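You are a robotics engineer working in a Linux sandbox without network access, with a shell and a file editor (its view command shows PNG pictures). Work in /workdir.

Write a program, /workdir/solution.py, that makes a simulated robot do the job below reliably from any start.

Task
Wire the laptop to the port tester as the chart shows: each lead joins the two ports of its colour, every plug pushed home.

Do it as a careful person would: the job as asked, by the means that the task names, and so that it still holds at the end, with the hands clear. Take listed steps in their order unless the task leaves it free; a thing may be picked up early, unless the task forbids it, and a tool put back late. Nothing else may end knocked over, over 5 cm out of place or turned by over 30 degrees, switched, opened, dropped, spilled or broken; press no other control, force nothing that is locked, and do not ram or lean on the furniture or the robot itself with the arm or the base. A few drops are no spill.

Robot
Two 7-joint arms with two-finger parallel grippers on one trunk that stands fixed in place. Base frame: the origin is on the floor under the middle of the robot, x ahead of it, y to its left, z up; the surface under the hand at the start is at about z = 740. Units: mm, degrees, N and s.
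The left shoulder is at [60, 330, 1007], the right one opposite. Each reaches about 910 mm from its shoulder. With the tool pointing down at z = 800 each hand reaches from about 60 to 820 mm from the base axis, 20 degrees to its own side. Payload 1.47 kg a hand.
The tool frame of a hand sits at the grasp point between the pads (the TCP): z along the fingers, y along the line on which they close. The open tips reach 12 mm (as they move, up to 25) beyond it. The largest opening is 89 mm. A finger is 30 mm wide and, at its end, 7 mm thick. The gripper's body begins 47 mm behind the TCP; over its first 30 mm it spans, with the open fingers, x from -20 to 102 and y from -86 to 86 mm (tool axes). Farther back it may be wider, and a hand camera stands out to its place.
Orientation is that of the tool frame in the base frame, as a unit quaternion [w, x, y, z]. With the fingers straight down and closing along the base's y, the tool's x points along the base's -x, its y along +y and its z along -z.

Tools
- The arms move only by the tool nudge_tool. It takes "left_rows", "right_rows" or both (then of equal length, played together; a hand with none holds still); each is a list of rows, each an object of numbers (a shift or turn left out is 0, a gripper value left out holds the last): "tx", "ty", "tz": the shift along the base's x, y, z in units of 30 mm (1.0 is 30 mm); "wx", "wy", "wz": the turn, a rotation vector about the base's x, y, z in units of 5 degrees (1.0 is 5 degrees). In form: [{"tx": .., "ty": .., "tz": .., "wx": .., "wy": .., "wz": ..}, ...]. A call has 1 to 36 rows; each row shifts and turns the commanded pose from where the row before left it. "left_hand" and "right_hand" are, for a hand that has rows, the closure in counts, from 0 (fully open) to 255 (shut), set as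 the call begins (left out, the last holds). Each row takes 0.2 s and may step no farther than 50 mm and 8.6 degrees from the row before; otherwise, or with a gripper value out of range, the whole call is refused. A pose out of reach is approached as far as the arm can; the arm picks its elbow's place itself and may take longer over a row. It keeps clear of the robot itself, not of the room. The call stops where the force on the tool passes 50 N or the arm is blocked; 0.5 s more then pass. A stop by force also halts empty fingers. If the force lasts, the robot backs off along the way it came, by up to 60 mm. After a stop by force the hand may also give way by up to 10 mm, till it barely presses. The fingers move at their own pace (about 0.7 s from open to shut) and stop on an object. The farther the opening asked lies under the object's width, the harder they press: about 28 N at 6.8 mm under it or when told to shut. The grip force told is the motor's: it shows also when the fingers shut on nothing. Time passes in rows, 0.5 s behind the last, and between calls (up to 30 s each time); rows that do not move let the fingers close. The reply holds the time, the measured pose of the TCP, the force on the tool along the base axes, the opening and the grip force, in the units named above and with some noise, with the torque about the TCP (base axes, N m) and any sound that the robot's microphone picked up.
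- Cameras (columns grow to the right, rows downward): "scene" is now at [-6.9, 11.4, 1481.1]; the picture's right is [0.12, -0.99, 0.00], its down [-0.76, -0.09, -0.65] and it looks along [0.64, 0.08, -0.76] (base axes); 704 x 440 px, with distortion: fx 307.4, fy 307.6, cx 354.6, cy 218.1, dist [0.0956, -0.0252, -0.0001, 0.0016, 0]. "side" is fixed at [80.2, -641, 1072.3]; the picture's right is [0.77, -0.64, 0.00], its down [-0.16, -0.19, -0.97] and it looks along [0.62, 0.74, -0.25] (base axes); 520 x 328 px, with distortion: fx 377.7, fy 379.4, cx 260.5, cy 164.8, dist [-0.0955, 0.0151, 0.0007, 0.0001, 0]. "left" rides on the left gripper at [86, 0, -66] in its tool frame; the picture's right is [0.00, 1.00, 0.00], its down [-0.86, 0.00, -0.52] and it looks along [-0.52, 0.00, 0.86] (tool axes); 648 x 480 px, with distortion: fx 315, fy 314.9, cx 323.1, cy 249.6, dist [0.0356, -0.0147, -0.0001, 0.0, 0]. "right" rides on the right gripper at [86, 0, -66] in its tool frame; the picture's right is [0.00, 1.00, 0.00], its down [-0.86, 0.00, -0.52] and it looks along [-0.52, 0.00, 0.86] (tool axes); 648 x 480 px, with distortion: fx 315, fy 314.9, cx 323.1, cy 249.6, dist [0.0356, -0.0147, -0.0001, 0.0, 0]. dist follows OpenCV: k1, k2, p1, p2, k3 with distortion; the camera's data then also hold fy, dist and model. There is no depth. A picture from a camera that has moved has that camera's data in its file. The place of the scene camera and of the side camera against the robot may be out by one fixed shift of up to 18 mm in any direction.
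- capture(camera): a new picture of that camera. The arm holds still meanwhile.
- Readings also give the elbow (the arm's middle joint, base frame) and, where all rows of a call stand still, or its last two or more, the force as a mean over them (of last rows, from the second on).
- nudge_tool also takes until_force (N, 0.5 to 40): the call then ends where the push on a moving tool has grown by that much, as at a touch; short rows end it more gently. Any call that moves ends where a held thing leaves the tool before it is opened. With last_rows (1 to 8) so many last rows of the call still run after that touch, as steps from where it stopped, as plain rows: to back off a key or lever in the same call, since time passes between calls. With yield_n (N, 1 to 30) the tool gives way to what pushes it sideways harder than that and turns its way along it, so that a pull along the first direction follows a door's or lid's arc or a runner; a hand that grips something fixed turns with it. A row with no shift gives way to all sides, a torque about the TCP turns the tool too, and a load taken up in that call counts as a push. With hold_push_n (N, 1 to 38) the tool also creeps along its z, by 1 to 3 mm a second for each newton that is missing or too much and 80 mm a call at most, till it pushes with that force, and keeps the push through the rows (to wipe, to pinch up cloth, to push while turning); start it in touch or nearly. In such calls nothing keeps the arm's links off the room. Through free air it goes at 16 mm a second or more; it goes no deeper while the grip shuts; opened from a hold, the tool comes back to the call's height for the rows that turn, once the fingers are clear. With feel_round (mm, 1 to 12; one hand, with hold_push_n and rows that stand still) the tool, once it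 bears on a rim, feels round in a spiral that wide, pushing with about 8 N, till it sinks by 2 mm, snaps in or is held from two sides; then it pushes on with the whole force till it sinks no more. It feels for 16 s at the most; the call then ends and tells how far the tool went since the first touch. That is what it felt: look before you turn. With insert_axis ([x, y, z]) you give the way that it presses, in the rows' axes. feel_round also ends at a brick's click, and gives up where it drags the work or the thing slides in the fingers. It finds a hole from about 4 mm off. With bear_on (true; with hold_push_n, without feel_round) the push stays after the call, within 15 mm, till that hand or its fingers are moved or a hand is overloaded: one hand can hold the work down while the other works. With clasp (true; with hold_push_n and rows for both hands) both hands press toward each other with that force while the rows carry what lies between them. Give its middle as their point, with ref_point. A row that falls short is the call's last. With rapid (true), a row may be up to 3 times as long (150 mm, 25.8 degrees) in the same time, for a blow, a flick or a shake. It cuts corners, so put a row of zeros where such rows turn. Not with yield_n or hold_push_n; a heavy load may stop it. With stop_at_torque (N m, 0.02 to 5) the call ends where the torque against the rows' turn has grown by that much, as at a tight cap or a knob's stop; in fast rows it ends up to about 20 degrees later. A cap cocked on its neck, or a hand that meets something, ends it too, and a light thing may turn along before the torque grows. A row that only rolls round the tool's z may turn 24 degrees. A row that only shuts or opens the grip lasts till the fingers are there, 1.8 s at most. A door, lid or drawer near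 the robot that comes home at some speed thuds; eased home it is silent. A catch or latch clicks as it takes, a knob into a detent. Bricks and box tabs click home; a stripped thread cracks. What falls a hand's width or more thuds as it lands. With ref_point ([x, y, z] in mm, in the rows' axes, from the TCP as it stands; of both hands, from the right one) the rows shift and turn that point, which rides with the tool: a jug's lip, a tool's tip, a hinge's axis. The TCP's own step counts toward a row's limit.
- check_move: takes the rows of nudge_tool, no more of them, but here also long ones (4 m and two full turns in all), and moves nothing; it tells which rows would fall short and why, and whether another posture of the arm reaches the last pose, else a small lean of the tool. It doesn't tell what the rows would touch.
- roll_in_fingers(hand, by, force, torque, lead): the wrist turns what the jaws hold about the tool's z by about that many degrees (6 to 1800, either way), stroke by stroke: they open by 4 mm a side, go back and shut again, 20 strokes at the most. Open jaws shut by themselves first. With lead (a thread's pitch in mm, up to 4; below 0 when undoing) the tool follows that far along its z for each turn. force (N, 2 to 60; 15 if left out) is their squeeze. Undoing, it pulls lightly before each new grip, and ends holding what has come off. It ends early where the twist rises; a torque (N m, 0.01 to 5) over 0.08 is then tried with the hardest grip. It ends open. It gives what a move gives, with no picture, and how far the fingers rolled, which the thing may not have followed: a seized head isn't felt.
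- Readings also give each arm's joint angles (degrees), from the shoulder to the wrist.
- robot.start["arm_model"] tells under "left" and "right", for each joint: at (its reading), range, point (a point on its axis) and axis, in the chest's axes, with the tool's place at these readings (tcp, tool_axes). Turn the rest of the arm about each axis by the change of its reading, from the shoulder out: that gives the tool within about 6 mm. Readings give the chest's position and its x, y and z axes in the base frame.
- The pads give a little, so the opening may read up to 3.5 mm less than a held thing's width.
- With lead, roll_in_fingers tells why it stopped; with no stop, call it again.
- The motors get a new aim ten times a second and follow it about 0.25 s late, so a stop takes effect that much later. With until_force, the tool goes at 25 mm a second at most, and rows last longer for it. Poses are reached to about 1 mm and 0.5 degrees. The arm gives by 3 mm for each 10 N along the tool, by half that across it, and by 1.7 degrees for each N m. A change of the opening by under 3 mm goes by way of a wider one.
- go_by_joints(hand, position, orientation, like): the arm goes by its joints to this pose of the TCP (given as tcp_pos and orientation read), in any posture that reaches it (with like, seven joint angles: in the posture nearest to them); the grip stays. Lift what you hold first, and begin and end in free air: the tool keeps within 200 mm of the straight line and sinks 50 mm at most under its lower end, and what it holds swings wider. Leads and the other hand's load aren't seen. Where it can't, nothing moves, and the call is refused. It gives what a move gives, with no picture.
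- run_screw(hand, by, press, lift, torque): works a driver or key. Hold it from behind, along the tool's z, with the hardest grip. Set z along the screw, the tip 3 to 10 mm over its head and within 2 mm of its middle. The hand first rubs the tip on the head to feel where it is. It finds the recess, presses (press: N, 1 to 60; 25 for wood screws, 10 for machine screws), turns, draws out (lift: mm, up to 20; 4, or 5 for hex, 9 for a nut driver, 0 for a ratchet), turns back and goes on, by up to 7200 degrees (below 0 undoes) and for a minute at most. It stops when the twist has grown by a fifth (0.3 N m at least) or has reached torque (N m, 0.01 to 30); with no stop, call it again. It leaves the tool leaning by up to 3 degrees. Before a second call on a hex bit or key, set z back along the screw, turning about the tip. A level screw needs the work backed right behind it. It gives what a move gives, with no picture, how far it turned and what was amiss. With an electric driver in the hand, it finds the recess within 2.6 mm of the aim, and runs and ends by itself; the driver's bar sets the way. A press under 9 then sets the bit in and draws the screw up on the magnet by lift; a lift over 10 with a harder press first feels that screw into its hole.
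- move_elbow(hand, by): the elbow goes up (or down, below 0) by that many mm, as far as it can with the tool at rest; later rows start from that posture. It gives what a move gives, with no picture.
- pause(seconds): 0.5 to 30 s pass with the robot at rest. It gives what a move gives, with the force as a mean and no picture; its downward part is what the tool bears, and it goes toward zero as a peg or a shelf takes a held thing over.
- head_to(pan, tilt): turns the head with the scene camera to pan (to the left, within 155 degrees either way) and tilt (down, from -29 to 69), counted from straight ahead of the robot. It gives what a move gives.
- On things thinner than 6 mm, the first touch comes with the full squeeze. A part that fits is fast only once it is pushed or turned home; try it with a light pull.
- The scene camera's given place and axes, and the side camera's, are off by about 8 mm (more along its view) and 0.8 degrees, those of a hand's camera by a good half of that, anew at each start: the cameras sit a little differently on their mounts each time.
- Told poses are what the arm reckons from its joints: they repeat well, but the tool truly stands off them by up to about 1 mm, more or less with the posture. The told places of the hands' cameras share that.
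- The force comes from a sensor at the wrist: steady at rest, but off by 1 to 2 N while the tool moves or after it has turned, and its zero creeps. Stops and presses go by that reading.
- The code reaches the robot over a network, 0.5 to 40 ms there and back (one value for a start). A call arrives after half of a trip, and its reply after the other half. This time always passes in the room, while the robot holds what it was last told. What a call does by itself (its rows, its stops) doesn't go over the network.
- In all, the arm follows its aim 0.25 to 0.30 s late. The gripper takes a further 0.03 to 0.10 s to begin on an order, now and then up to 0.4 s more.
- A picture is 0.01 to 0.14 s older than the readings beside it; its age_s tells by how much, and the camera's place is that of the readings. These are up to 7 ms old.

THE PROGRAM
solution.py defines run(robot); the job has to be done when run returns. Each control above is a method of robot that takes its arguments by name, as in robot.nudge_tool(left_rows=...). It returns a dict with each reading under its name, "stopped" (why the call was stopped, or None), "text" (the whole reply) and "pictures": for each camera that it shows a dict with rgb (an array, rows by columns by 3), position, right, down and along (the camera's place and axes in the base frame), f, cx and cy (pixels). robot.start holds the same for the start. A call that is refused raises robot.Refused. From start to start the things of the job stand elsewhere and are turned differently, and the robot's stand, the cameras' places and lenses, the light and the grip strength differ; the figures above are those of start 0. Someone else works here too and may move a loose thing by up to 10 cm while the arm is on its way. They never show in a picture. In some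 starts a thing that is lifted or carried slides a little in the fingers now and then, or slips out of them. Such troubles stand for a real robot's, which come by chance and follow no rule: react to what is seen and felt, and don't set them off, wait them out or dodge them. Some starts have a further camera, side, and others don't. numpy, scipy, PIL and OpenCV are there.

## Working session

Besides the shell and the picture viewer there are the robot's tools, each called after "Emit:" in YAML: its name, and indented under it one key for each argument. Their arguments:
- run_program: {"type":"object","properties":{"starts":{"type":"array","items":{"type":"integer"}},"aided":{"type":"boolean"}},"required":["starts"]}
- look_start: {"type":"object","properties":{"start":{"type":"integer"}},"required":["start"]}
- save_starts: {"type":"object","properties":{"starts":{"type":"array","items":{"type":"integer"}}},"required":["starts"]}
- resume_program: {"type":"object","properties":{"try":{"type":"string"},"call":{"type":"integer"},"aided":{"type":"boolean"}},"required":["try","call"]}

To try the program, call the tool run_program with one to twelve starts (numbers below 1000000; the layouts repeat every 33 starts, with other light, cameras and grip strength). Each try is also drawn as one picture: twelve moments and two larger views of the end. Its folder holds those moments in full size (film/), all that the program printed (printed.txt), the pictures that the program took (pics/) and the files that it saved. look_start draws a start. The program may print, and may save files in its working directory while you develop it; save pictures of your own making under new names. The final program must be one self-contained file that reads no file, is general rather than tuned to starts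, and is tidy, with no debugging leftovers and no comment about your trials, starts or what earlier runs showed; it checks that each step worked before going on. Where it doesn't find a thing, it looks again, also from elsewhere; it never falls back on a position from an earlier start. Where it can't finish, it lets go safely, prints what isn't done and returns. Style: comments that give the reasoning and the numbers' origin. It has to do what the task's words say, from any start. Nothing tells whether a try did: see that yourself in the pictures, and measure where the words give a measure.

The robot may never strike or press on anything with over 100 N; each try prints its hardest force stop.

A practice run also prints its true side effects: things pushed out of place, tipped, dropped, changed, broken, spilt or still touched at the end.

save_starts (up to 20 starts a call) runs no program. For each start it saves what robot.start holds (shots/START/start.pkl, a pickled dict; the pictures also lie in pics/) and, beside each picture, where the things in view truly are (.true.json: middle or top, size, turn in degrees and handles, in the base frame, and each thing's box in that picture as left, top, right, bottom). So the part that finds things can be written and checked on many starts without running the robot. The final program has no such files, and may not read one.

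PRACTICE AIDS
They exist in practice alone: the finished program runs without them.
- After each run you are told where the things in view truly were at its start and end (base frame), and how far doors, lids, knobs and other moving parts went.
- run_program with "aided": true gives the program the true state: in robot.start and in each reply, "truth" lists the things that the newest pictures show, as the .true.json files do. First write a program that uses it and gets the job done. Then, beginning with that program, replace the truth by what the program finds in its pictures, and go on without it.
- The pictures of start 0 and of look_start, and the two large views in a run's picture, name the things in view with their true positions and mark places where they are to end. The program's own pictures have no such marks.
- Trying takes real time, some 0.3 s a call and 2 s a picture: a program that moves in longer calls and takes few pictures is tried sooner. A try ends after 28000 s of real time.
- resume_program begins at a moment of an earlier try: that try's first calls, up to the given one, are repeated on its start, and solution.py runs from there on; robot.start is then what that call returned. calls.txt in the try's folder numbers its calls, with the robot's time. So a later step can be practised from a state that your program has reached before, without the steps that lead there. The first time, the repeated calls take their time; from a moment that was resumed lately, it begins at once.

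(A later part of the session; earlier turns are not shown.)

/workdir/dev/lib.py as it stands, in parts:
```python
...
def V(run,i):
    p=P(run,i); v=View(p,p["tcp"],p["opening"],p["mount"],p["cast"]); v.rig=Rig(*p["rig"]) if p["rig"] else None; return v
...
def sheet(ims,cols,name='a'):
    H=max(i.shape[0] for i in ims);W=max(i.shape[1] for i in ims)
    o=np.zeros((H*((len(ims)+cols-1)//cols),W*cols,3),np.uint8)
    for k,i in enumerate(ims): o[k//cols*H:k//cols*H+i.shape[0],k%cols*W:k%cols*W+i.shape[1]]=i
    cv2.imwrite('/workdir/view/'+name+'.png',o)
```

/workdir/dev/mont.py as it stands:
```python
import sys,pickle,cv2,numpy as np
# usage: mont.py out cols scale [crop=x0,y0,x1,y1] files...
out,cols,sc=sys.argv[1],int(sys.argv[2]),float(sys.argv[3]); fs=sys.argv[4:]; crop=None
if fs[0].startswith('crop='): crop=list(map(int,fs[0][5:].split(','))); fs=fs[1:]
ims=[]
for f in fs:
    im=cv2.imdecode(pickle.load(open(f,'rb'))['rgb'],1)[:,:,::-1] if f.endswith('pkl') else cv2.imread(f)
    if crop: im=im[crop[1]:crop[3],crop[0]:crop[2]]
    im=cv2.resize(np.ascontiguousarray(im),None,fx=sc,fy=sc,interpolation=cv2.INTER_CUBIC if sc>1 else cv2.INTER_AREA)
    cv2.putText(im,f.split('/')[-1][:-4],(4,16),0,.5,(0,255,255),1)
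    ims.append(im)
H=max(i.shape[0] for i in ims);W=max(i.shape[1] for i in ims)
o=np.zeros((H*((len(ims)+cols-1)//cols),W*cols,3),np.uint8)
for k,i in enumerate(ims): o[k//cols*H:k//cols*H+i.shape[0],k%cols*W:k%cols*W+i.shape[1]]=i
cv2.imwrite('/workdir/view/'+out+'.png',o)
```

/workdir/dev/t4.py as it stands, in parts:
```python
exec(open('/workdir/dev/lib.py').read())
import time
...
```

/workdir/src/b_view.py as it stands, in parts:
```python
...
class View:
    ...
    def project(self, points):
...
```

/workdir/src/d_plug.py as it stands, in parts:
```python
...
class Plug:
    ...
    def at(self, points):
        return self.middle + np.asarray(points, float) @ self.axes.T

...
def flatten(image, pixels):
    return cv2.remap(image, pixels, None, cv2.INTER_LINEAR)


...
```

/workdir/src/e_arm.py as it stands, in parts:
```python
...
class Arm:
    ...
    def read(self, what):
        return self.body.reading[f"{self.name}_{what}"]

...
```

Emit:
run_program:
  starts: [6,9,22,8,1,3]
  aided: true

```text
start 6: the program ran to its end; ended at 856 s after 450 calls; force stops 1, the hardest at 50 N; side effects: none; picture: runs/011_start6/film.png
truly, at the start (base frame, mm): yellow lead middle [675.0, -316.0, 743.0]; yellow plug middle [826.0, -306.0, 746.0], turned -86.0 degrees; yellow plug middle [523.0, -325.0, 746.0], turned -86.0 degrees; blue lead middle [723.0, 256.0, 743.0]; blue plug middle [876.0, 251.0, 746.0], turned -91.0 degrees; blue plug middle [569.0, 257.0, 746.0], turned -91.0 degrees; purple lead middle [607.0, 209.0, 743.0]; purple plug middle [757.0, 195.0, 745.0], turned -94.0 degrees; purple plug middle [455.0, 218.0, 745.0], turned -94.0 degrees; red lead middle [605.0, -390.0, 743.0]; red plug middle [757.0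, -383.0, 745.0], turned -88.0 degrees; red plug middle [454.0, -396.0, 745.0], turned -88.0 degrees; white lead middle [640.0, 352.0, 743.0]; white plug middle [779.0, 293.0, 745.0], turned -113.0 degrees; white plug middle [501.0, 413.0, 745.0], turned -113.0 degrees; orange lead middle [627.0, -177.0, 743.0]
truly, at the end (base frame, mm): yellow lead middle [570.0, 91.0, 784.0]; yellow plug middle [677.0, 136.0, 806.0], turned -90.0 degrees; yellow plug middle [597.0, 73.0, 766.0], turned 90.0 degrees; blue lead middle [566.0, 59.0, 779.0]; blue plug middle [679.0, 94.0, 806.0], turned -90.0 degrees; blue plug middle [598.0, -11.0, 766.0], turned 90.0 degrees; purple lead middle [569.0, 102.0, 797.0]; purple plug middle [676.0, 52.0, 806.0], turned -90.0 degrees; purple plug middle [597.0, 115.0, 766.0], turned 90.0 degrees; red lead middle [564.0, -45.0, 790.0]; red plug middle [676.0, 10.0, 806.0], turned -90.0 degrees; red plug middle [596.0, -95.0, 766.0], turned 88.0 degrees; white lead middle [569.0, 24.0, 793.0]; white plug middle [676.0, -32.0, 806.0], turned -90.0 degrees; white plug middle [596.0, 33.0, 766.0], turned 85.0 degrees; orange lead middle [642.0, -115.0, 795.0]
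13 home

start 9: the program ran to its end; ended at 914 s after 445 calls; force stops 0; side effects: none; picture: runs/011_start9/film.png
truly, at the start (base frame, mm): yellow lead middle [647.0, -309.0, 743.0]; yellow plug middle [796.0, -337.0, 746.0], turned -97.0 degrees; yellow plug middle [498.0, -287.0, 746.0], turned -92.0 degrees; blue lead middle [708.0, 406.0, 743.0]; blue plug middle [860.0, 384.0, 746.0], turned -98.0 degrees; blue plug middle [555.0, 425.0, 746.0], turned -98.0 degrees; purple lead middle [637.0, 234.0, 743.0]; purple plug middle [784.0, 272.0, 745.0], turned -75.0 degrees; purple plug middle [491.0, 192.0, 745.0], turned -75.0 degrees; red lead middle [612.0, -319.0, 744.0]; red plug middle [759.0, -283.0, 745.0], turned -79.0 degrees; red plug middle [466.0, -344.0, 745.0], turned -89.0 degrees; white lead middle [599.0, 300.0, 743.0]; white plug middle [743.0, 348.0, 745.0], turned -72.0 degrees; white plug middle [455.0, 255.0, 745.0], turned -72.0 degrees; orange lead middle [732.0, -308.0, 744.0]
truly, at the end (base frame, mm): yellow lead middle [522.0, -15.0, 753.0]; yellow plug middle [508.0, -161.0, 748.0], turned 164.0 degrees; yellow plug middle [597.0, 73.0, 766.0], turned 90.0 degrees; blue lead middle [457.0, 25.0, 740.0]; blue plug middle [365.0, 58.0, 654.0], turned 116.0 degrees; blue plug middle [598.0, -11.0, 766.0], turned 90.0 degrees; purple lead middle [567.0, 95.0, 785.0]; purple plug middle [676.0, 53.0, 806.0], turned -94.0 degrees; purple plug middle [596.0, 114.0, 766.0], turned 94.0 degrees; red lead middle [564.0, -36.0, 774.0]; red plug middle [676.0, 9.0, 807.0], turned -89.0 degrees; red plug middle [596.0, -95.0, 767.0], turned 90.0 degrees; white lead middle [480.0, -13.0, 747.0]; white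 plug middle [453.0, -139.0, 745.0], turned -169.0 degrees; white plug middle [597.0, 31.0, 766.0], turned 90.0 degrees; orange lead middle [569.0, -125.0, 784.0]
11 home

start 22: the program ran to its end; ended at 668 s after 343 calls; force stops 0; side effects: yellow test lead laptop on the floor; yellow test lead tester on the floor; blue test lead laptop on the floor; blue test lead tester on the floor; purple test lead laptop on the floor; purple test lead tester on the floor; picture: runs/011_start22/film.png
truly, at the start (base frame, mm): yellow lead middle [685.0, -405.0, 743.0]; yellow plug middle [827.0, -460.0, 746.0], turned -113.0 degrees; yellow plug middle [547.0, -342.0, 746.0], turned -120.0 degrees; blue lead middle [629.0, 241.0, 743.0]; blue plug middle [781.0, 266.0, 746.0], turned -80.0 degrees; blue plug middle [479.0, 213.0, 746.0], turned -80.0 degrees; purple lead middle [615.0, 39.0, 743.0]; purple plug middle [766.0, 48.0, 745.0], turned -86.0 degrees; purple plug middle [464.0, 26.0, 745.0], turned -86.0 degrees; red lead middle [703.0, -546.0, 743.0]; red plug middle [848.0, -590.0, 745.0], turned -107.0 degrees; red plug middle [558.0, -503.0, 745.0], turned -107.0 degrees; white lead middle [682.0, 145.0, 743.0]; white plug middle [833.0, 140.0, 745.0], turned -92.0 degrees; white plug middle [531.0, 153.0, 745.0], turned -92.0 degrees; orange lead middle [605.0, -437.0, 744.0]
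truly, at the end (base frame, mm): yellow lead middle [317.0, 26.0, 7.0]; yellow plug middle [414.0, -43.0, 6.0], turned 21.0 degrees; yellow plug middle [242.0, -49.0, 6.0], turned -177.0 degrees; blue lead middle [354.0, 321.0, 11.0]; blue plug middle [440.0, 448.0, 7.0], turned -45.0 degrees; blue plug middle [246.0, 225.0, 10.0], turned -86.0 degrees; purple lead middle [281.0, 560.0, 11.0]; purple plug middle [419.0, 622.0, 10.0], turned -8.0 degrees; purple plug middle [137.0, 515.0, 10.0], turned -124.0 degrees; red lead middle [703.0, -546.0, 743.0]; red plug middle [848.0, -590.0, 745.0], turned -107.0 degrees; red plug middle [558.0, -503.0, 745.0], turned -107.0 degrees; white lead middle [682.0, 145.0, 743.0]; white plug middle [833.0, 140.0, 745.0], turned -92.0 degrees; white plug middle [531.0, 153.0, 745.0], turned -92.0 degrees; orange lead middle [486.0, -256.0, 747.0]
  return _methods._mean(a, axis=axis, dtype=dtype,
  ret = ret.dtype.type(ret / rcount)
5 home

start 8: the program ran to its end; ended at 788 s after 401 calls; force stops 0; side effects: none; picture: runs/011_start8/film.png
truly, at the start (base frame, mm): yellow lead middle [665.0, -205.0, 743.0]; yellow plug middle [816.0, -222.0, 746.0], turned -96.0 degrees; yellow plug middle [514.0, -189.0, 746.0], turned -96.0 degrees; blue lead middle [697.0, 485.0, 743.0]; blue plug middle [850.0, 478.0, 746.0], turned -92.0 degrees; blue plug middle [543.0, 488.0, 746.0], turned -92.0 degrees; purple lead middle [613.0, 287.0, 743.0]; purple plug middle [760.0, 325.0, 745.0], turned -75.0 degrees; purple plug middle [467.0, 246.0, 745.0], turned -75.0 degrees; red lead middle [731.0, -266.0, 743.0]; red plug middle [878.0, -229.0, 745.0], turned -76.0 degrees; red plug middle [585.0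, -304.0, 745.0], turned -76.0 degrees; white lead middle [648.0, 430.0, 743.0]; white plug middle [799.0, 444.0, 745.0], turned -85.0 degrees; white plug middle [497.0, 418.0, 745.0], turned -85.0 degrees; orange lead middle [617.0, -123.0, 743.0]
truly, at the end (base frame, mm): yellow lead middle [563.0, 219.0, 769.0]; yellow plug middle [677.0, 236.0, 806.0], turned -90.0 degrees; yellow plug middle [597.0, 173.0, 766.0], turned 90.0 degrees; blue lead middle [566.0, 141.0, 774.0]; blue plug middle [678.0, 194.0, 806.0], turned -90.0 degrees; blue plug middle [599.0, 89.0, 766.0], turned 90.0 degrees; purple lead middle [566.0, 168.0, 775.0]; purple plug middle [676.0, 152.0, 807.0], turned -90.0 degrees; purple plug middle [596.0, 214.0, 766.0], turned 93.0 degrees; red lead middle [566.0, 58.0, 779.0]; red plug middle [676.0, 110.0, 806.0], turned -89.0 degrees; red plug middle [596.0, 5.0, 766.0], turned 91.0 degrees; white lead middle [570.0, 101.0, 785.0]; white plug middle [676.0, 68.0, 806.0], turned -90.0 degrees; white plug middle [596.0, 131.0, 766.0], turned 89.0 degrees; orange lead middle [568.0, -23.0, 786.0]
14 home

start 1: the program ran to its end; ended at 920 s after 463 calls; force stops 0; side effects: none; picture: runs/011_start1/film.png
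truly, at the start (base frame, mm): yellow lead middle [715.0, -351.0, 743.0]; yellow plug middle [866.0, -337.0, 746.0], turned -84.0 degrees; yellow plug middle [564.0, -366.0, 746.0], turned -84.0 degrees; blue lead middle [759.0, 322.0, 743.0]; blue plug middle [913.0, 319.0, 746.0], turned -90.0 degrees; blue plug middle [606.0, 322.0, 746.0], turned -90.0 degrees; purple lead middle [607.0, 162.0, 743.0]; purple plug middle [758.0, 147.0, 745.0], turned -95.0 degrees; purple plug middle [456.0, 173.0, 745.0], turned -95.0 degrees; red lead middle [669.0, -477.0, 743.0]; red plug middle [820.0, -467.0, 745.0], turned -86.0 degrees; red plug middle [518.0, -487.0, 745.0], turned -86.0 degrees; white lead middle [679.0, 269.0, 743.0]; white plug middle [830.0, 277.0, 745.0], turned -88.0 degrees; white plug middle [527.0, 264.0, 745.0], turned -88.0 degrees; orange lead middle [595.0, -324.0, 743.0]
truly, at the end (base frame, mm): yellow lead middle [561.0, 19.0, 775.0]; yellow plug middle [677.0, 36.0, 806.0], turned -90.0 degrees; yellow plug middle [597.0, -27.0, 766.0], turned 89.0 degrees; blue lead middle [545.0, -12.0, 756.0]; blue plug middle [556.0, 127.0, 748.0], turned -155.0 degrees; blue plug middle [598.0, -111.0, 766.0], turned 88.0 degrees; purple lead middle [562.0, -34.0, 772.0]; purple plug middle [676.0, -48.0, 805.0], turned -89.0 degrees; purple plug middle [596.0, 15.0, 766.0], turned 90.0 degrees; red lead middle [547.0, -283.0, 748.0]; red plug middle [624.0, -396.0, 745.0], turned -126.0 degrees; red plug middle [596.0, -196.0, 766.0], turned 91.0 degrees; white lead middle [509.0, 30.0, 753.0]; white plug middle [477.0, 174.0, 745.0], turned 4.0 degrees; white plug middle [596.0, -69.0, 766.0], turned 89.0 degrees; orange lead middle [516.0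, -325.0, 748.0]
8 home

start 3: the program ran to its end; ended at 936 s after 482 calls; force stops 0; side effects: none; picture: runs/011_start3/film.png
truly, at the start (base frame, mm): yellow lead middle [645.0, -390.0, 743.0]; yellow plug middle [793.0, -354.0, 746.0], turned -76.0 degrees; yellow plug middle [498.0, -427.0, 746.0], turned -76.0 degrees; blue lead middle [713.0, 340.0, 743.0]; blue plug middle [861.0, 301.0, 746.0], turned -104.0 degrees; blue plug middle [563.0, 377.0, 746.0], turned -104.0 degrees; purple lead middle [644.0, 109.0, 744.0]; purple plug middle [795.0, 112.0, 745.0], turned -87.0 degrees; purple plug middle [493.0, 101.0, 745.0], turned -86.0 degrees; red lead middle [731.0, -427.0, 743.0]; red plug middle [879.0, -394.0, 745.0], turned -77.0 degrees; red plug middle [583.0, -461.0, 745.0], turned -77.0 degrees; white lead middle [733.0, 241.0, 743.0]; white plug middle [884.0, 243.0, 745.0], turned -90.0 degrees; white plug middle [581.0, 243.0, 745.0], turned -90.0 degrees; orange lead middle [599.0, -288.0, 743.0]
truly, at the end (base frame, mm): yellow lead middle [570.0, -17.0, 785.0]; yellow plug middle [677.0, 36.0, 806.0], turned -90.0 degrees; yellow plug middle [596.0, -27.0, 765.0], turned 90.0 degrees; blue lead middle [563.0, -50.0, 777.0]; blue plug middle [678.0, -6.0, 806.0], turned -90.0 degrees; blue plug middle [598.0, -111.0, 766.0], turned 90.0 degrees; purple lead middle [541.0, -18.0, 775.0]; purple plug middle [638.0, -54.0, 801.0], turned -30.0 degrees; purple plug middle [596.0, 15.0, 766.0], turned 90.0 degrees; red lead middle [578.0, -163.0, 786.0]; red plug middle [677.0, -90.0, 806.0], turned -90.0 degrees; red plug middle [596.0, -195.0, 765.0], turned 90.0 degrees; white lead middle [564.0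, -86.0, 781.0]; white plug middle [674.0, -132.0, 806.0], turned -90.0 degrees; white plug middle [596.0, -69.0, 766.0], turned 89.0 degrees; orange lead middle [497.0, -319.0, 748.0]
13 home
```

```bash
cd /workdir && cat > dev/br.py <<'E'
import sys,re,glob
# brief: one line per attempt
for run in sorted(sum([glob.glob('/workdir/runs/'+a) for a in sys.argv[1:] if a[0]!='-'],[])):
    print('==',run.split('/')[-1]); out=[]; pic=0; call=0; ok=True
    for l in open(run+'/log.txt'):
        w=l.split()
        if l.startswith('  pic'): pic=int(w[1][1:])
        elif l.startswith('    >c'):
            call=int(w[0][2:])
            if out:
                if 'passed its limit' in l: out[-1]+=' FORCE@c%d'%call
                if 'thud' in l: out[-1]+=' THUD@c%d'%call
                if 'left the' in l or 'slid' in l or 'slip' in l: out[-1]+=' SLIP@c%d'%call
        elif l.startswith('# JOB'): out.append('p%d c%d %s %s %s%s'%(pic,call,w[2][0],w[3],w[4][0].upper(),'' if w[5]=='plug' else ' '+' '.join(w[5:])))
        elif l.startswith('# cover'): out.append(re.sub("[(){}',]",'',l[2:].strip()))
        elif not l.startswith('#'): out.append('ERR '+l.rstrip())
        elif not out: pass
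        elif w[1]=='grasp': out[-1]+=' t%s w%s'%(w[4],w[6])
        elif w[1]=='lay': out[-1]+=' lay%.0f'%float(w[2])
        elif w[1]=='set': out[-1]+=' SETDOWN'
        elif w[1]=='contact': out[-1]+=' in%.0f'%(float(w[7])-float(w[5]))
        elif w[1]=='pushed': out[-1]+=' s%.1f%s'%(float(w[5]),'' if w[6]=='True' else ' NOSNAP')
        elif w[1].isupper(): out[-1]+=' '+l[2:].strip()[:60]
    for o in out:
        if '-a' in sys.argv or re.search('[A-Z]{3}',o): print(o)
        elif o[0]=='p': print('   ok',*o.split()[2:5],end=';')
    print()
E
python dev/br.py -a '011_start22' 011_start6 ; python dev/br.py 011_start9 011_start8 011_start1 011_start3
```

```text
== 011_start22
cover 
p20 c43 l purple T t-0.1 w20.0 lay51 in17 s-13.6 NOSNAP
p25 c66 r yellow T t-0.1 w12.0 lay48 in5 s-0.6
p30 c88 l blue T t0.1 w15.1 lay6 in19 s-13.8 NOSNAP
p35 c111 l yellow L t0.0 w0.0 SETBACK the fingers don't hold what they should
p39 c124 l yellow L t-0.2 w0.0 SETBACK the fingers don't hold what they should
p44 c139 l green T t0.2 w10.9 lay15 THUD@c153 in18 s-14.2 NOSNAP
p49 c161 r red T SETBACK it is no longer where it was seen
p53 c170 r orange T t-0.1 w13.3 lay0 in1 s-1.2
p58 c192 l yellow L CABLE t0.3 w2.9 SETDOWN THUD@c202 THUD@c205 THUD@c206 THUD@c206
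p61 c206 r red T SETBACK it is no longer where it was seen
p65 c215 r red T SETBACK it is no longer where it was seen
p69 c224 r red T SETBACK it is no longer where it was seen
p73 c233 r red T SETBACK it is no longer where it was seen
p77 c242 r red T SETBACK it is no longer where it was seen
p81 c251 r red T SETBACK it is no longer where it was seen
p85 c260 r red T SETBACK it is no longer where it was seen
p89 c269 r red T SETBACK it is no longer where it was seen
p93 c278 r red T SETBACK it is no longer where it was seen
p97 c287 r red T SETBACK it is no longer where it was seen
p101 c296 r red T SETBACK it is no longer where it was seen
p105 c305 r red T SETBACK it is no longer where it was seen
p109 c314 r red T SETBACK it is no longer where it was seen
p113 c323 r red T SETBACK it is no longer where it was seen
p117 c332 r red T SETBACK it is no longer where it was seen

== 011_start6
cover green purple: 25 purple green: 1
p20 c43 r yellow T t-0.4 w12.1 lay39 in4 s-0.3
p25 c65 l white T t0.1 w16.0 lay41 in4 s-0.1
p30 c87 l blue T t-0.1 w15.1 lay57 in7 s0.4
p35 c109 r red T t-0.3 w16.0 lay13 in1 s-0.2
p40 c132 r orange T FORCE@c141 t3.4 w13.9 lay19 in10 s-3.2 NOSNAP
p45 c154 l purple T t3.4 w20.1 lay5 THUD@c165 in1 s-1.7
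p50 c177 l yellow L t0.1 w12.1 in3 s0.1
p55 c197 l blue L t-0.1 w15.1 in7 s0.0
p60 c216 l purple L t-0.1 w20.1 in3 s0.7
p65 c235 l green T t3.6 w10.9 lay82 in4 s4.7 NOSNAP SETDOWN
p71 c261 r green T t0.2 w10.9 lay58 in-0 s5.2 NOSNAP SETDOWN
p77 c288 r green T t4.1 w10.9 lay57 in12 s-2.5 NOSNAP
p82 c310 r red L t-0.1 w16.0 in1 s-1.4
p87 c329 r orange L t-0.2 w13.3 in1 s-0.1
p92 c348 l white L t-0.2 w16.0 in3 s0.1
p97 c367 r green L CABLE SETBACK it is no longer where it was seen
p101 c376 r green L CABLE SETBACK it is no longer where it was seen
p105 c385 r green L CABLE SETBACK it is no longer where it was seen
p109 c394 r green L CABLE SETBACK it is no longer where it was seen
p113 c403 r green L CABLE SETBACK it is no longer where it was seen
p117 c412 r green L CABLE SETBACK it is no longer where it was seen
p121 c421 r green L CABLE SETBACK it is no longer where it was seen
p125 c430 r green L CABLE SETBACK it is no longer where it was seen
p129 c439 r green L CABLE SETBACK it is no longer where it was seen

== 011_start1
   ok l purple T;   ok r yellow T;   ok l white T;   ok r purple L;   ok l blue T;p45 c151 r blue L t4.0 w15.1 in2 s3.8 NOSNAP SETDOWN
   ok r red T;   ok r orange T;p61 c219 r blue L t0.1 w13.2 SETDOWN
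p65 c237 r blue L t-0.1 w13.2 SETDOWN
p69 c252 r blue L t-0.1 w13.2 SETDOWN
p73 c267 r blue L t-0.1 w13.2 SETDOWN
p77 c282 l blue L t0.2 w13.2 SETDOWN
p81 c297 r blue L t0.1 w13.2 SETDOWN
p85 c312 l blue L t0.2 w12.7 SETDOWN
p89 c327 r blue L t-0.1 w13.2 SETDOWN
p93 c342 l blue L t0.1 w12.7 SETDOWN
p97 c357 r blue L t-0.1 w13.2 SETDOWN
p101 c372 l yellow L CABLE t0.2 w3.1 SETDOWN
p104 c386 l yellow L t9.8 w0.0 SETBACK the fingers don't hold what they should
p108 c399 l yellow L t9.6 w0.0 SETBACK the fingers don't hold what they should
   ok l yellow L;p117 c431 l blue L t0.4 w12.7 SETDOWN
p121 c446 r blue L t0.2 w13.2 SETDOWN

== 011_start3
   ok r yellow T;   ok l white T;   ok l blue T;   ok r red T;p40 c132 r orange T t8.8 w0.0 SETBACK the fingers don't hold what they should
p44 c145 r orange T t8.8 w0.0 SETBACK the fingers don't hold what they should
p48 c158 r orange T t8.5 w0.0 SETBACK the fingers don't hold what they should
p52 c171 r orange T t8.5 w0.0 SETBACK the fingers don't hold what they should
p56 c184 r orange T t8.6 w0.0 SETBACK the fingers don't hold what they should
p60 c197 r orange T t11.4 w0.0 SETBACK the fingers don't hold what they should
p64 c210 r orange T t8.8 w0.0 SETBACK the fingers don't hold what they should
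p68 c223 r orange T t8.6 w0.0 SETBACK the fingers don't hold what they should
p72 c236 r green T CABLE t0.2 w3.1 SETDOWN
   ok l purple T;   ok l blue L;   ok r yellow L;p90 c310 r purple L t0.0 w19.9 in3 s4.1 NOSNAP SETDOWN
p96 c334 r purple L t-0.1 w19.9 in3 s6.1 NOSNAP SETDOWN
p102 c357 r purple L t-0.1 w19.9 in2 s-0.7 NOSNAP
   ok l green T;   ok r red L;p117 c418 r white L t0.2 w16.0 in8 s-3.0 NOSNAP
   ok r orange T;   ok r green L;
== 011_start8
   ok l purple T;   ok l yellow T;   ok l yellow L;   ok l white T;   ok l purple L;   ok l blue T;   ok l blue L;   ok l green T;   ok l white L;   ok r red T;p71 c255 r red L t-0.1 w16.1 SETDOWN
   ok l red L;   ok r orange T;   ok r orange L;p90 c332 l green L t4.1 w10.8 in1 s10.7 NOSNAP SETDOWN
p96 c356 l green L t0.1 w10.8 in1 s4.7 NOSNAP SETDOWN
   ok r green L;
== 011_start9
   ok l white T;   ok l blue T;   ok r red T;   ok r yellow T;   ok r orange T;   ok l purple T;   ok l purple L;p55 c194 l yellow L t1.8 w6.1 SETBACK the fingers don't hold what they should
p60 c210 l blue L SETBACK it is no longer where it was seen
p64 c219 l blue L SETBACK it is no longer where it was seen
p68 c228 l blue L SETBACK it is no longer where it was seen
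p72 c237 l yellow L CABLE t-0.1 w7.2 SETBACK the fingers don't hold what they should
p76 c250 l green T CABLE t0.1 w3.6 SETDOWN
   ok l green T;   ok r orange L;   ok r green L;p94 c325 l yellow L t1.9 w0.0 SETBACK the fingers don't hold what they should
p100 c342 l yellow L t1.8 w0.0 SETBACK the fingers don't hold what they should
p104 c355 l red L t9.8 w2.9 SETBACK the fingers don't hold what they should
p108 c368 l red L CABLE t0.0 w3.6 SETDOWN
   ok l red L;p116 c401 l yellow L t9.7 w0.0 SETBACK the fingers don't hold what they should
p120 c414 l yellow L t1.8 w0.0 SETBACK the fingers don't hold what they should
p125 c429 r white L CABLE t0.1 w3.2 SETDOWN
```

```bash
cd /workdir && cat > dev/seg.sh <<'E'
# seg.sh run c0 c1
awk -v a=$2 -v b=$3 '/^    >c/{n=substr($1,3)+0} n>=a&&n<=b' /workdir/runs/$1/log.txt | sed -e 's/^ *//' -e 's/ r[0-9]* / /' -e 's/  */ /g' -e 's/\[ /[/g' -e 's/ \]/]/g' -e 's/stopped in row \([0-9]*\) ([a-z]* hand)/stop\1/' | cut -c1-${4:-230}
E
cat > dev/tr.py <<'E'
import sys,pickle,numpy as np
run,col=sys.argv[1:3]
for i in sys.argv[3:]:
    p=pickle.load(open(f'/workdir/runs/{run}/p{int(i):03d}.pkl','rb'))
    print(i,p['tcp'],[(t['centre'],t.get('yaw'),t.get('size')) for t in p['truth'] or [] if t['name'].startswith(col+' plug')])
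E
sh dev/seg.sh 011_start22 48 65; python dev/tr.py 011_start22 purple 21 22 23 24; grep -e calib -e share -e '# rig' runs/011_start22/log.txt; R=runs/011_start22; python dev/mont.py b 3 0.66 $R/p022.pkl $R/p023.pkl $R/p024.pkl $R/p033.pkl $R/p049.pkl $R/p050.pkl
```

```text
>c49 t85 l [469.9 22.9 774.2] h184 e [0.6 -0.5 -1.1] [0.1 0.2 0.2] F [-0.1, -0.1, 0.2] w 28.1 [16 27 21 118 -15 38 52] 
>c50 t88 l [470.1 22.8 761.9] h184 e [0.1 -0.4 3.2] [0.1 0.2 0.3] F [-0.1, 0.0, 0.5] w 28.1 [17 28 21 118 -16 37 52] stop8: touch
>c51 t88 l [470.2 22.4 765.8] h184 e [0. -0.2 0.4] [-0. 0. -0.1] F [-0.1, 0.1, -0.1] w 28.1 [17 28 21 118 -16 37 52] 
>c52 t90 l [470.2 22.3 765.9] h184 e [0. -0.1 0.3] [-0. 0. -0.1] F [0.1, 0.0, 0.1] w 20.0 [17 28 21 118 -16 37 52] 
# grasp purple touched -0.1 w 20.0
# offset [-4.15 -0. 20.92]
pic p022 left
# lay 51.03 [480.67 -101.11 739.8] 77.0 77.0 275.0 50.83
>c54 t94 l [448.5 36. 1116.8] h184 e [-0. -0.3 -0.6] [-0.1 -0.2 -0.4] F [-0.1, 0.1, -0.5] w 20.0 [13 3 25 89 -1 88 42] 
>c55 t98 l [487.4 -71.9 1096.8] h77 e [-0.2 0.1 -0.1] [-0.1 0.1 -0.1] F [0.6, 0.4, 0.3] w 20.0 [20 29 36 62 -16 94 -51] 
>c56 t105 l [494. 420.4 840.9] h14 e [0.8 1.1 0.2] [0.2 0.1 0.2] F [2.3, 0.3, 1.5] w 20.0 [-29 6 17 132 -3 42 -176] 
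>c57 t106 l [498.7 419.3 786.8] h-9 e [1. 0.4 0.4] [-0.1 -0.1 0.1] F [2.9, 0.6, 2.0] w 20.0 [-68 25 56 131 -34 39 -175] 
pic p023 left
>c59 t108 l [518.2 414.9 786.8] h-10 e [0.3 -0.3 -0.2] [-0.1 0.4 0.1] F [2.6, 0.8, 2.3] w 20.0 [-67 30 57 127 -39 43 -172] 
>c60 t110 l [535.9 410.8 786.8] h-9 e [1.6 0.8 -0.4] [-0.1 0.3 0.1] F [0.1, 0.1, -0.2] w 20.0 [-65 35 58 122 -42 46 -170] 
# contact tester purple short -7.52 tip 9.0 off [7.56 -0.65 -0.42]
>c61 t112 l [542.6 409.6 786.7] h-9 e [0.9 1. -0.2] [-0. 0.2 0.1] F [-0.2, -0.1, -0.3] w 20.0 [-64 36 57 121 -42 47 -170] 
# pushed tester purple short -13.59 False off [13.56 -1.65 -0.32]
>c62 t113 l [543. 410.7 786.5] h-9 e [0.5 -0.2 0.1] [-0. 0.1 0.1] F [-0.1, 0.0, -0.2] w 20.0 [-64 36 57 121 -42 47 -170] 
>c63 t114 l [543.1 410.7 786.5] h-9 e [0.4 0. 0.1] [-0. 0.1 -0.4] F [0.0, 0.0, -0.1] w 26.8 [-64 36 57 121 -42 47 -170] 
>c64 t115 l [543.2 410.7 889.9] h-2 e [-0.1 -0.3 0.] [0.2 -0.1 -0.2] F [0.2, -0.6, -0.3] w 26.8 [-78 28 75 118 -33 59 -168] 
# unwind left [0.21 0.2 0.4] [-19.6, 2.8, 10.3, 108.2, -0.4, 69.0, -139.8] None
21 [411.   22.9 874.4] [([766.0, 48.0, 745.0], -86.0, [20.0, 11.0, 45.0]), ([464.0, 26.0, 745.0], -86.0, [20.0, 11.0, 45.0])]
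22 [470.2  22.2 766.2] [([766.0, 48.0, 745.0], -86.0, [20.0, 11.0, 45.0]), ([463.0, 22.0, 746.0], -86.0, [20.0, 11.0, 45.0])]
23 [499.7 419.7 787.2] [([407.0, 189.0, 745.0], -175.0, [20.0, 11.0, 45.0]), ([506.0, 419.0, 767.0], 82.0, [20.0, 11.0, 45.0])]
24 [ 560.2  269.5 1000. ] [([405.0, 197.0, 745.0], 179.0, [20.0, 11.0, 45.0]), ([545.0, 416.0, 757.0], 95.0, [20.0, 11.0, 45.0])]
# rig [0.97 1.03 1.  ] [556. 290. 740.] 3.0
# rig [0.99 1.02 0.99] [ 608. -218.  740.] 15.41
# calib [0, 0, 0, 0, 0, 0] nan [  0.     0.    -0.    -0.     0.     0.   519.69 285.36 739.9  -12.82]
# share 0.0
# calib [6, 6, 6, 8, 12, 1] 0.08 [  -0.05   -0.3    -3.04   -0.11   -0.25    0.12  609.16 -210.08  739.7     0.16]
# share 1.0
```

View /workdir/view/b.png

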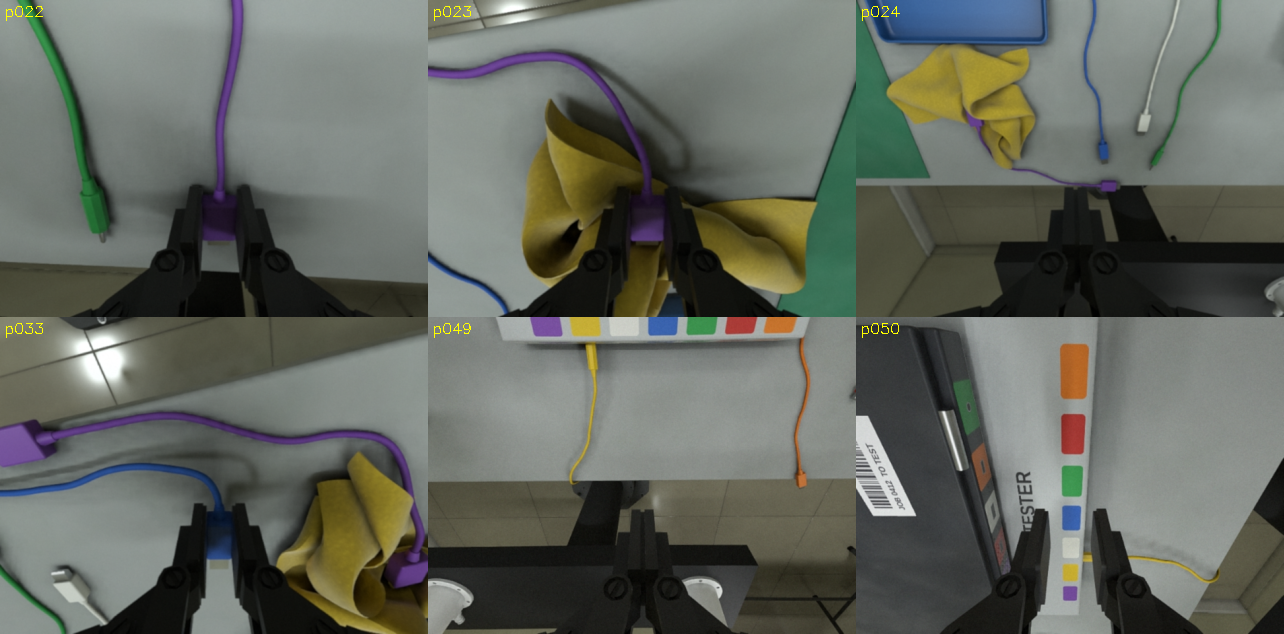

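```bash
cd /workdir && cat > dev/top.py <<'E'
exec(open('/workdir/dev/lib.py').read())
# top.py [cols=2] run:lastpic,lastpic ...   (lastpic = right picture of a survey)
ims=[]; args=sys.argv[1:]; cols=2
if args[0].isdigit(): cols=int(args.pop(0))
for a in args:
    run,ids=a.split(':')
    for i in map(int,ids.split(',')):
        l,r=V(run,i-1),V(run,i); s=1.3*cols/2
        x,y=np.meshgrid(np.arange(110,-240,-s),np.arange(480,-440,-s),indexing='ij')
        pts=r.rig.at(np.stack([x,y,x*0+3],-1))
        A,B=[flatten(v.picture['rgb'],v.project(pts).astype(np.float32))[:,:,::-1] for v in(l,r)]
        im=np.ascontiguousarray(np.where((y>0)[...,None],A,B)); cv2.putText(im,'%s p%d'%(run[9:],i),(2,14),0,.5,(0,255,255)); im[:,-2:]=0; ims.append(im)
sheet(ims,cols)
E
python dev/top.py 011_start1:20,25,30,35,40,45,51,56,61,65
```

```text
(no output)
```

View /workdir/view/a.png

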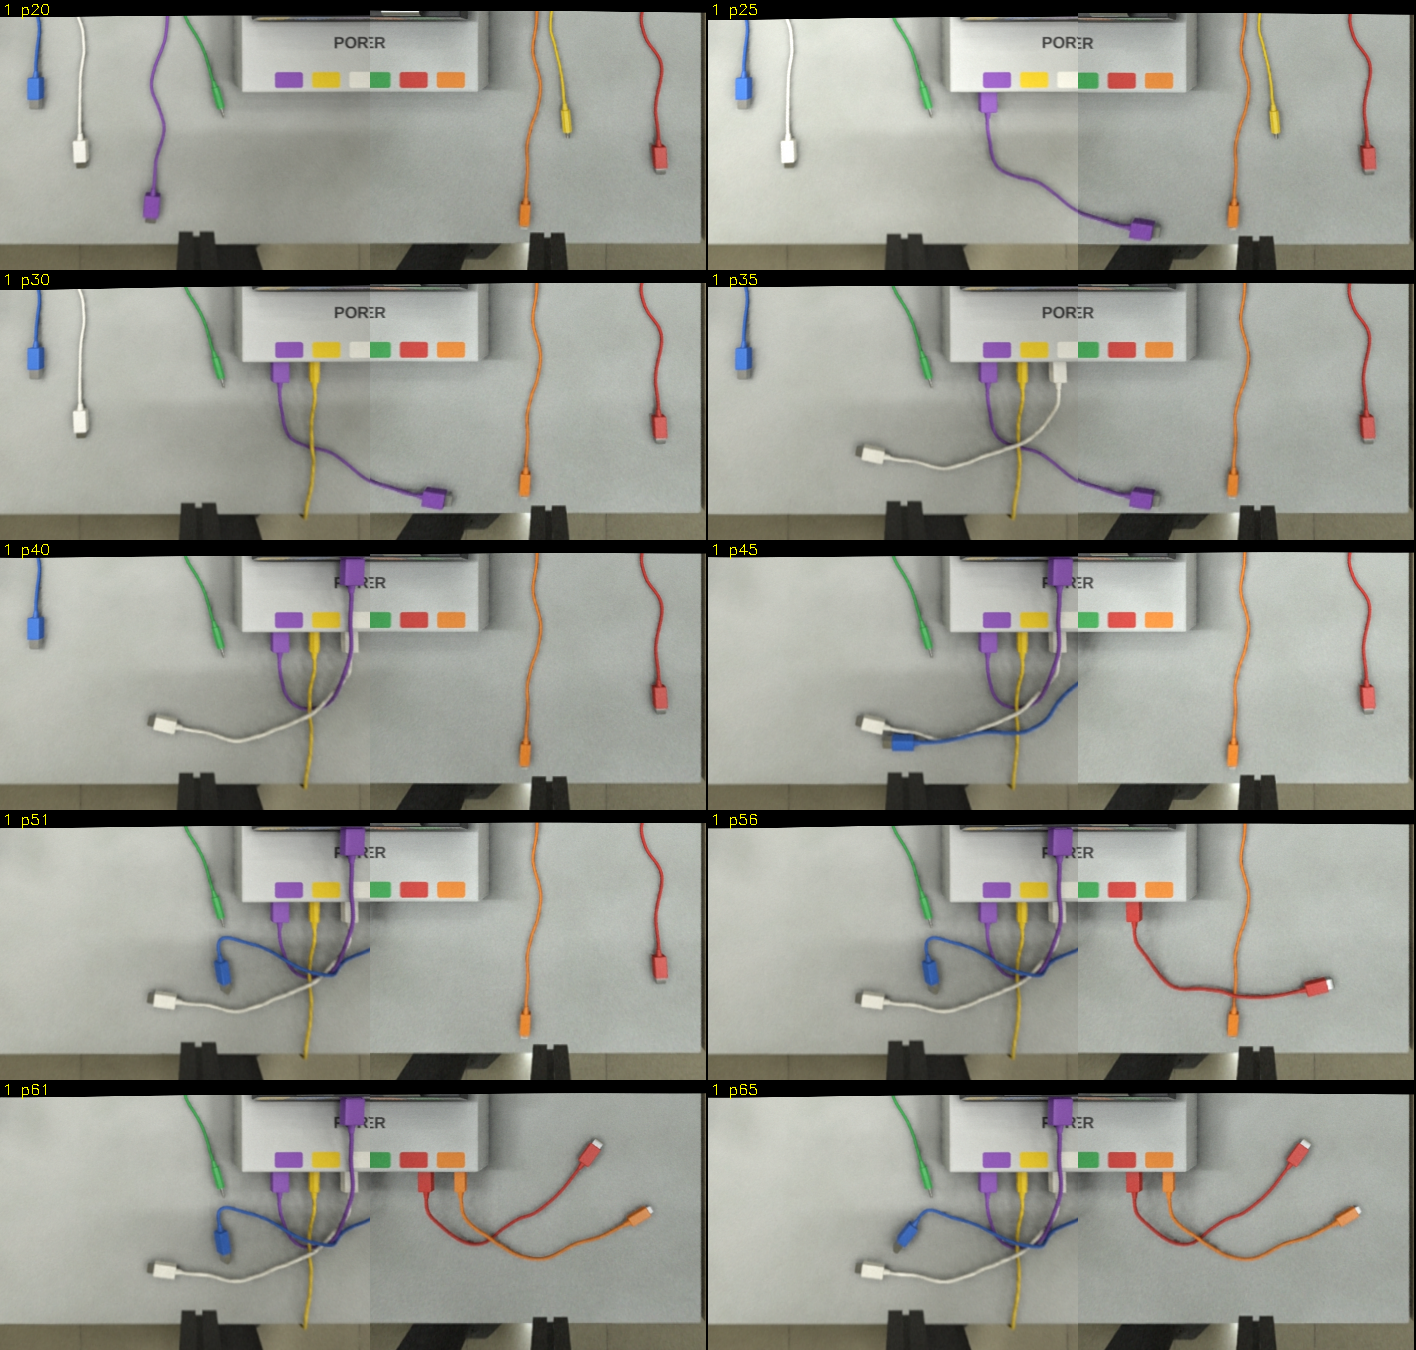

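```bash
cd /workdir && python dev/br.py -a 011_start8 | cut -c1-60; python dev/top.py 011_start8:25,30,35,40,45,50,56,61,66,90
```

```text
== 011_start8
cover 
p20 c43 l purple T t-0.2 w20.1 lay3 in-0 s-0.0
p25 c65 l yellow T t0.2 w12.1 lay37 in5 s-0.4
p30 c87 l yellow L t-0.1 w12.1 in6 s-0.9
p36 c108 l white T t-0.0 w16.1 lay19 in-0 s-1.1
p41 c130 l purple L t-0.2 w20.1 in2 s-0.0
p46 c150 l blue T t0.1 w15.2 lay32 in8 s0.2
p51 c172 l blue L t3.8 w15.2 in8 s0.3
p56 c191 l green T t0.1 w10.8 lay35 in7 s-0.5
p61 c213 l white L t-0.4 w16.1 in3 s0.1
p66 c232 r red T t-0.2 w16.1 lay32 in2 s-0.3
p71 c255 r red L t-0.1 w16.1 SETDOWN
p75 c270 l red L t0.2 w16.1 in2 s-0.3
p80 c291 r orange T t0.2 w13.3 lay9 in3 s0.0
p85 c313 r orange L t-0.0 w13.3 in0 s0.3
p90 c332 l green L t4.1 w10.8 in1 s10.7 NOSNAP SETDOWN
p96 c356 l green L t0.1 w10.8 in1 s4.7 NOSNAP SETDOWN
p102 c379 r green L t-0.2 w10.8 in7 s-0.1
```

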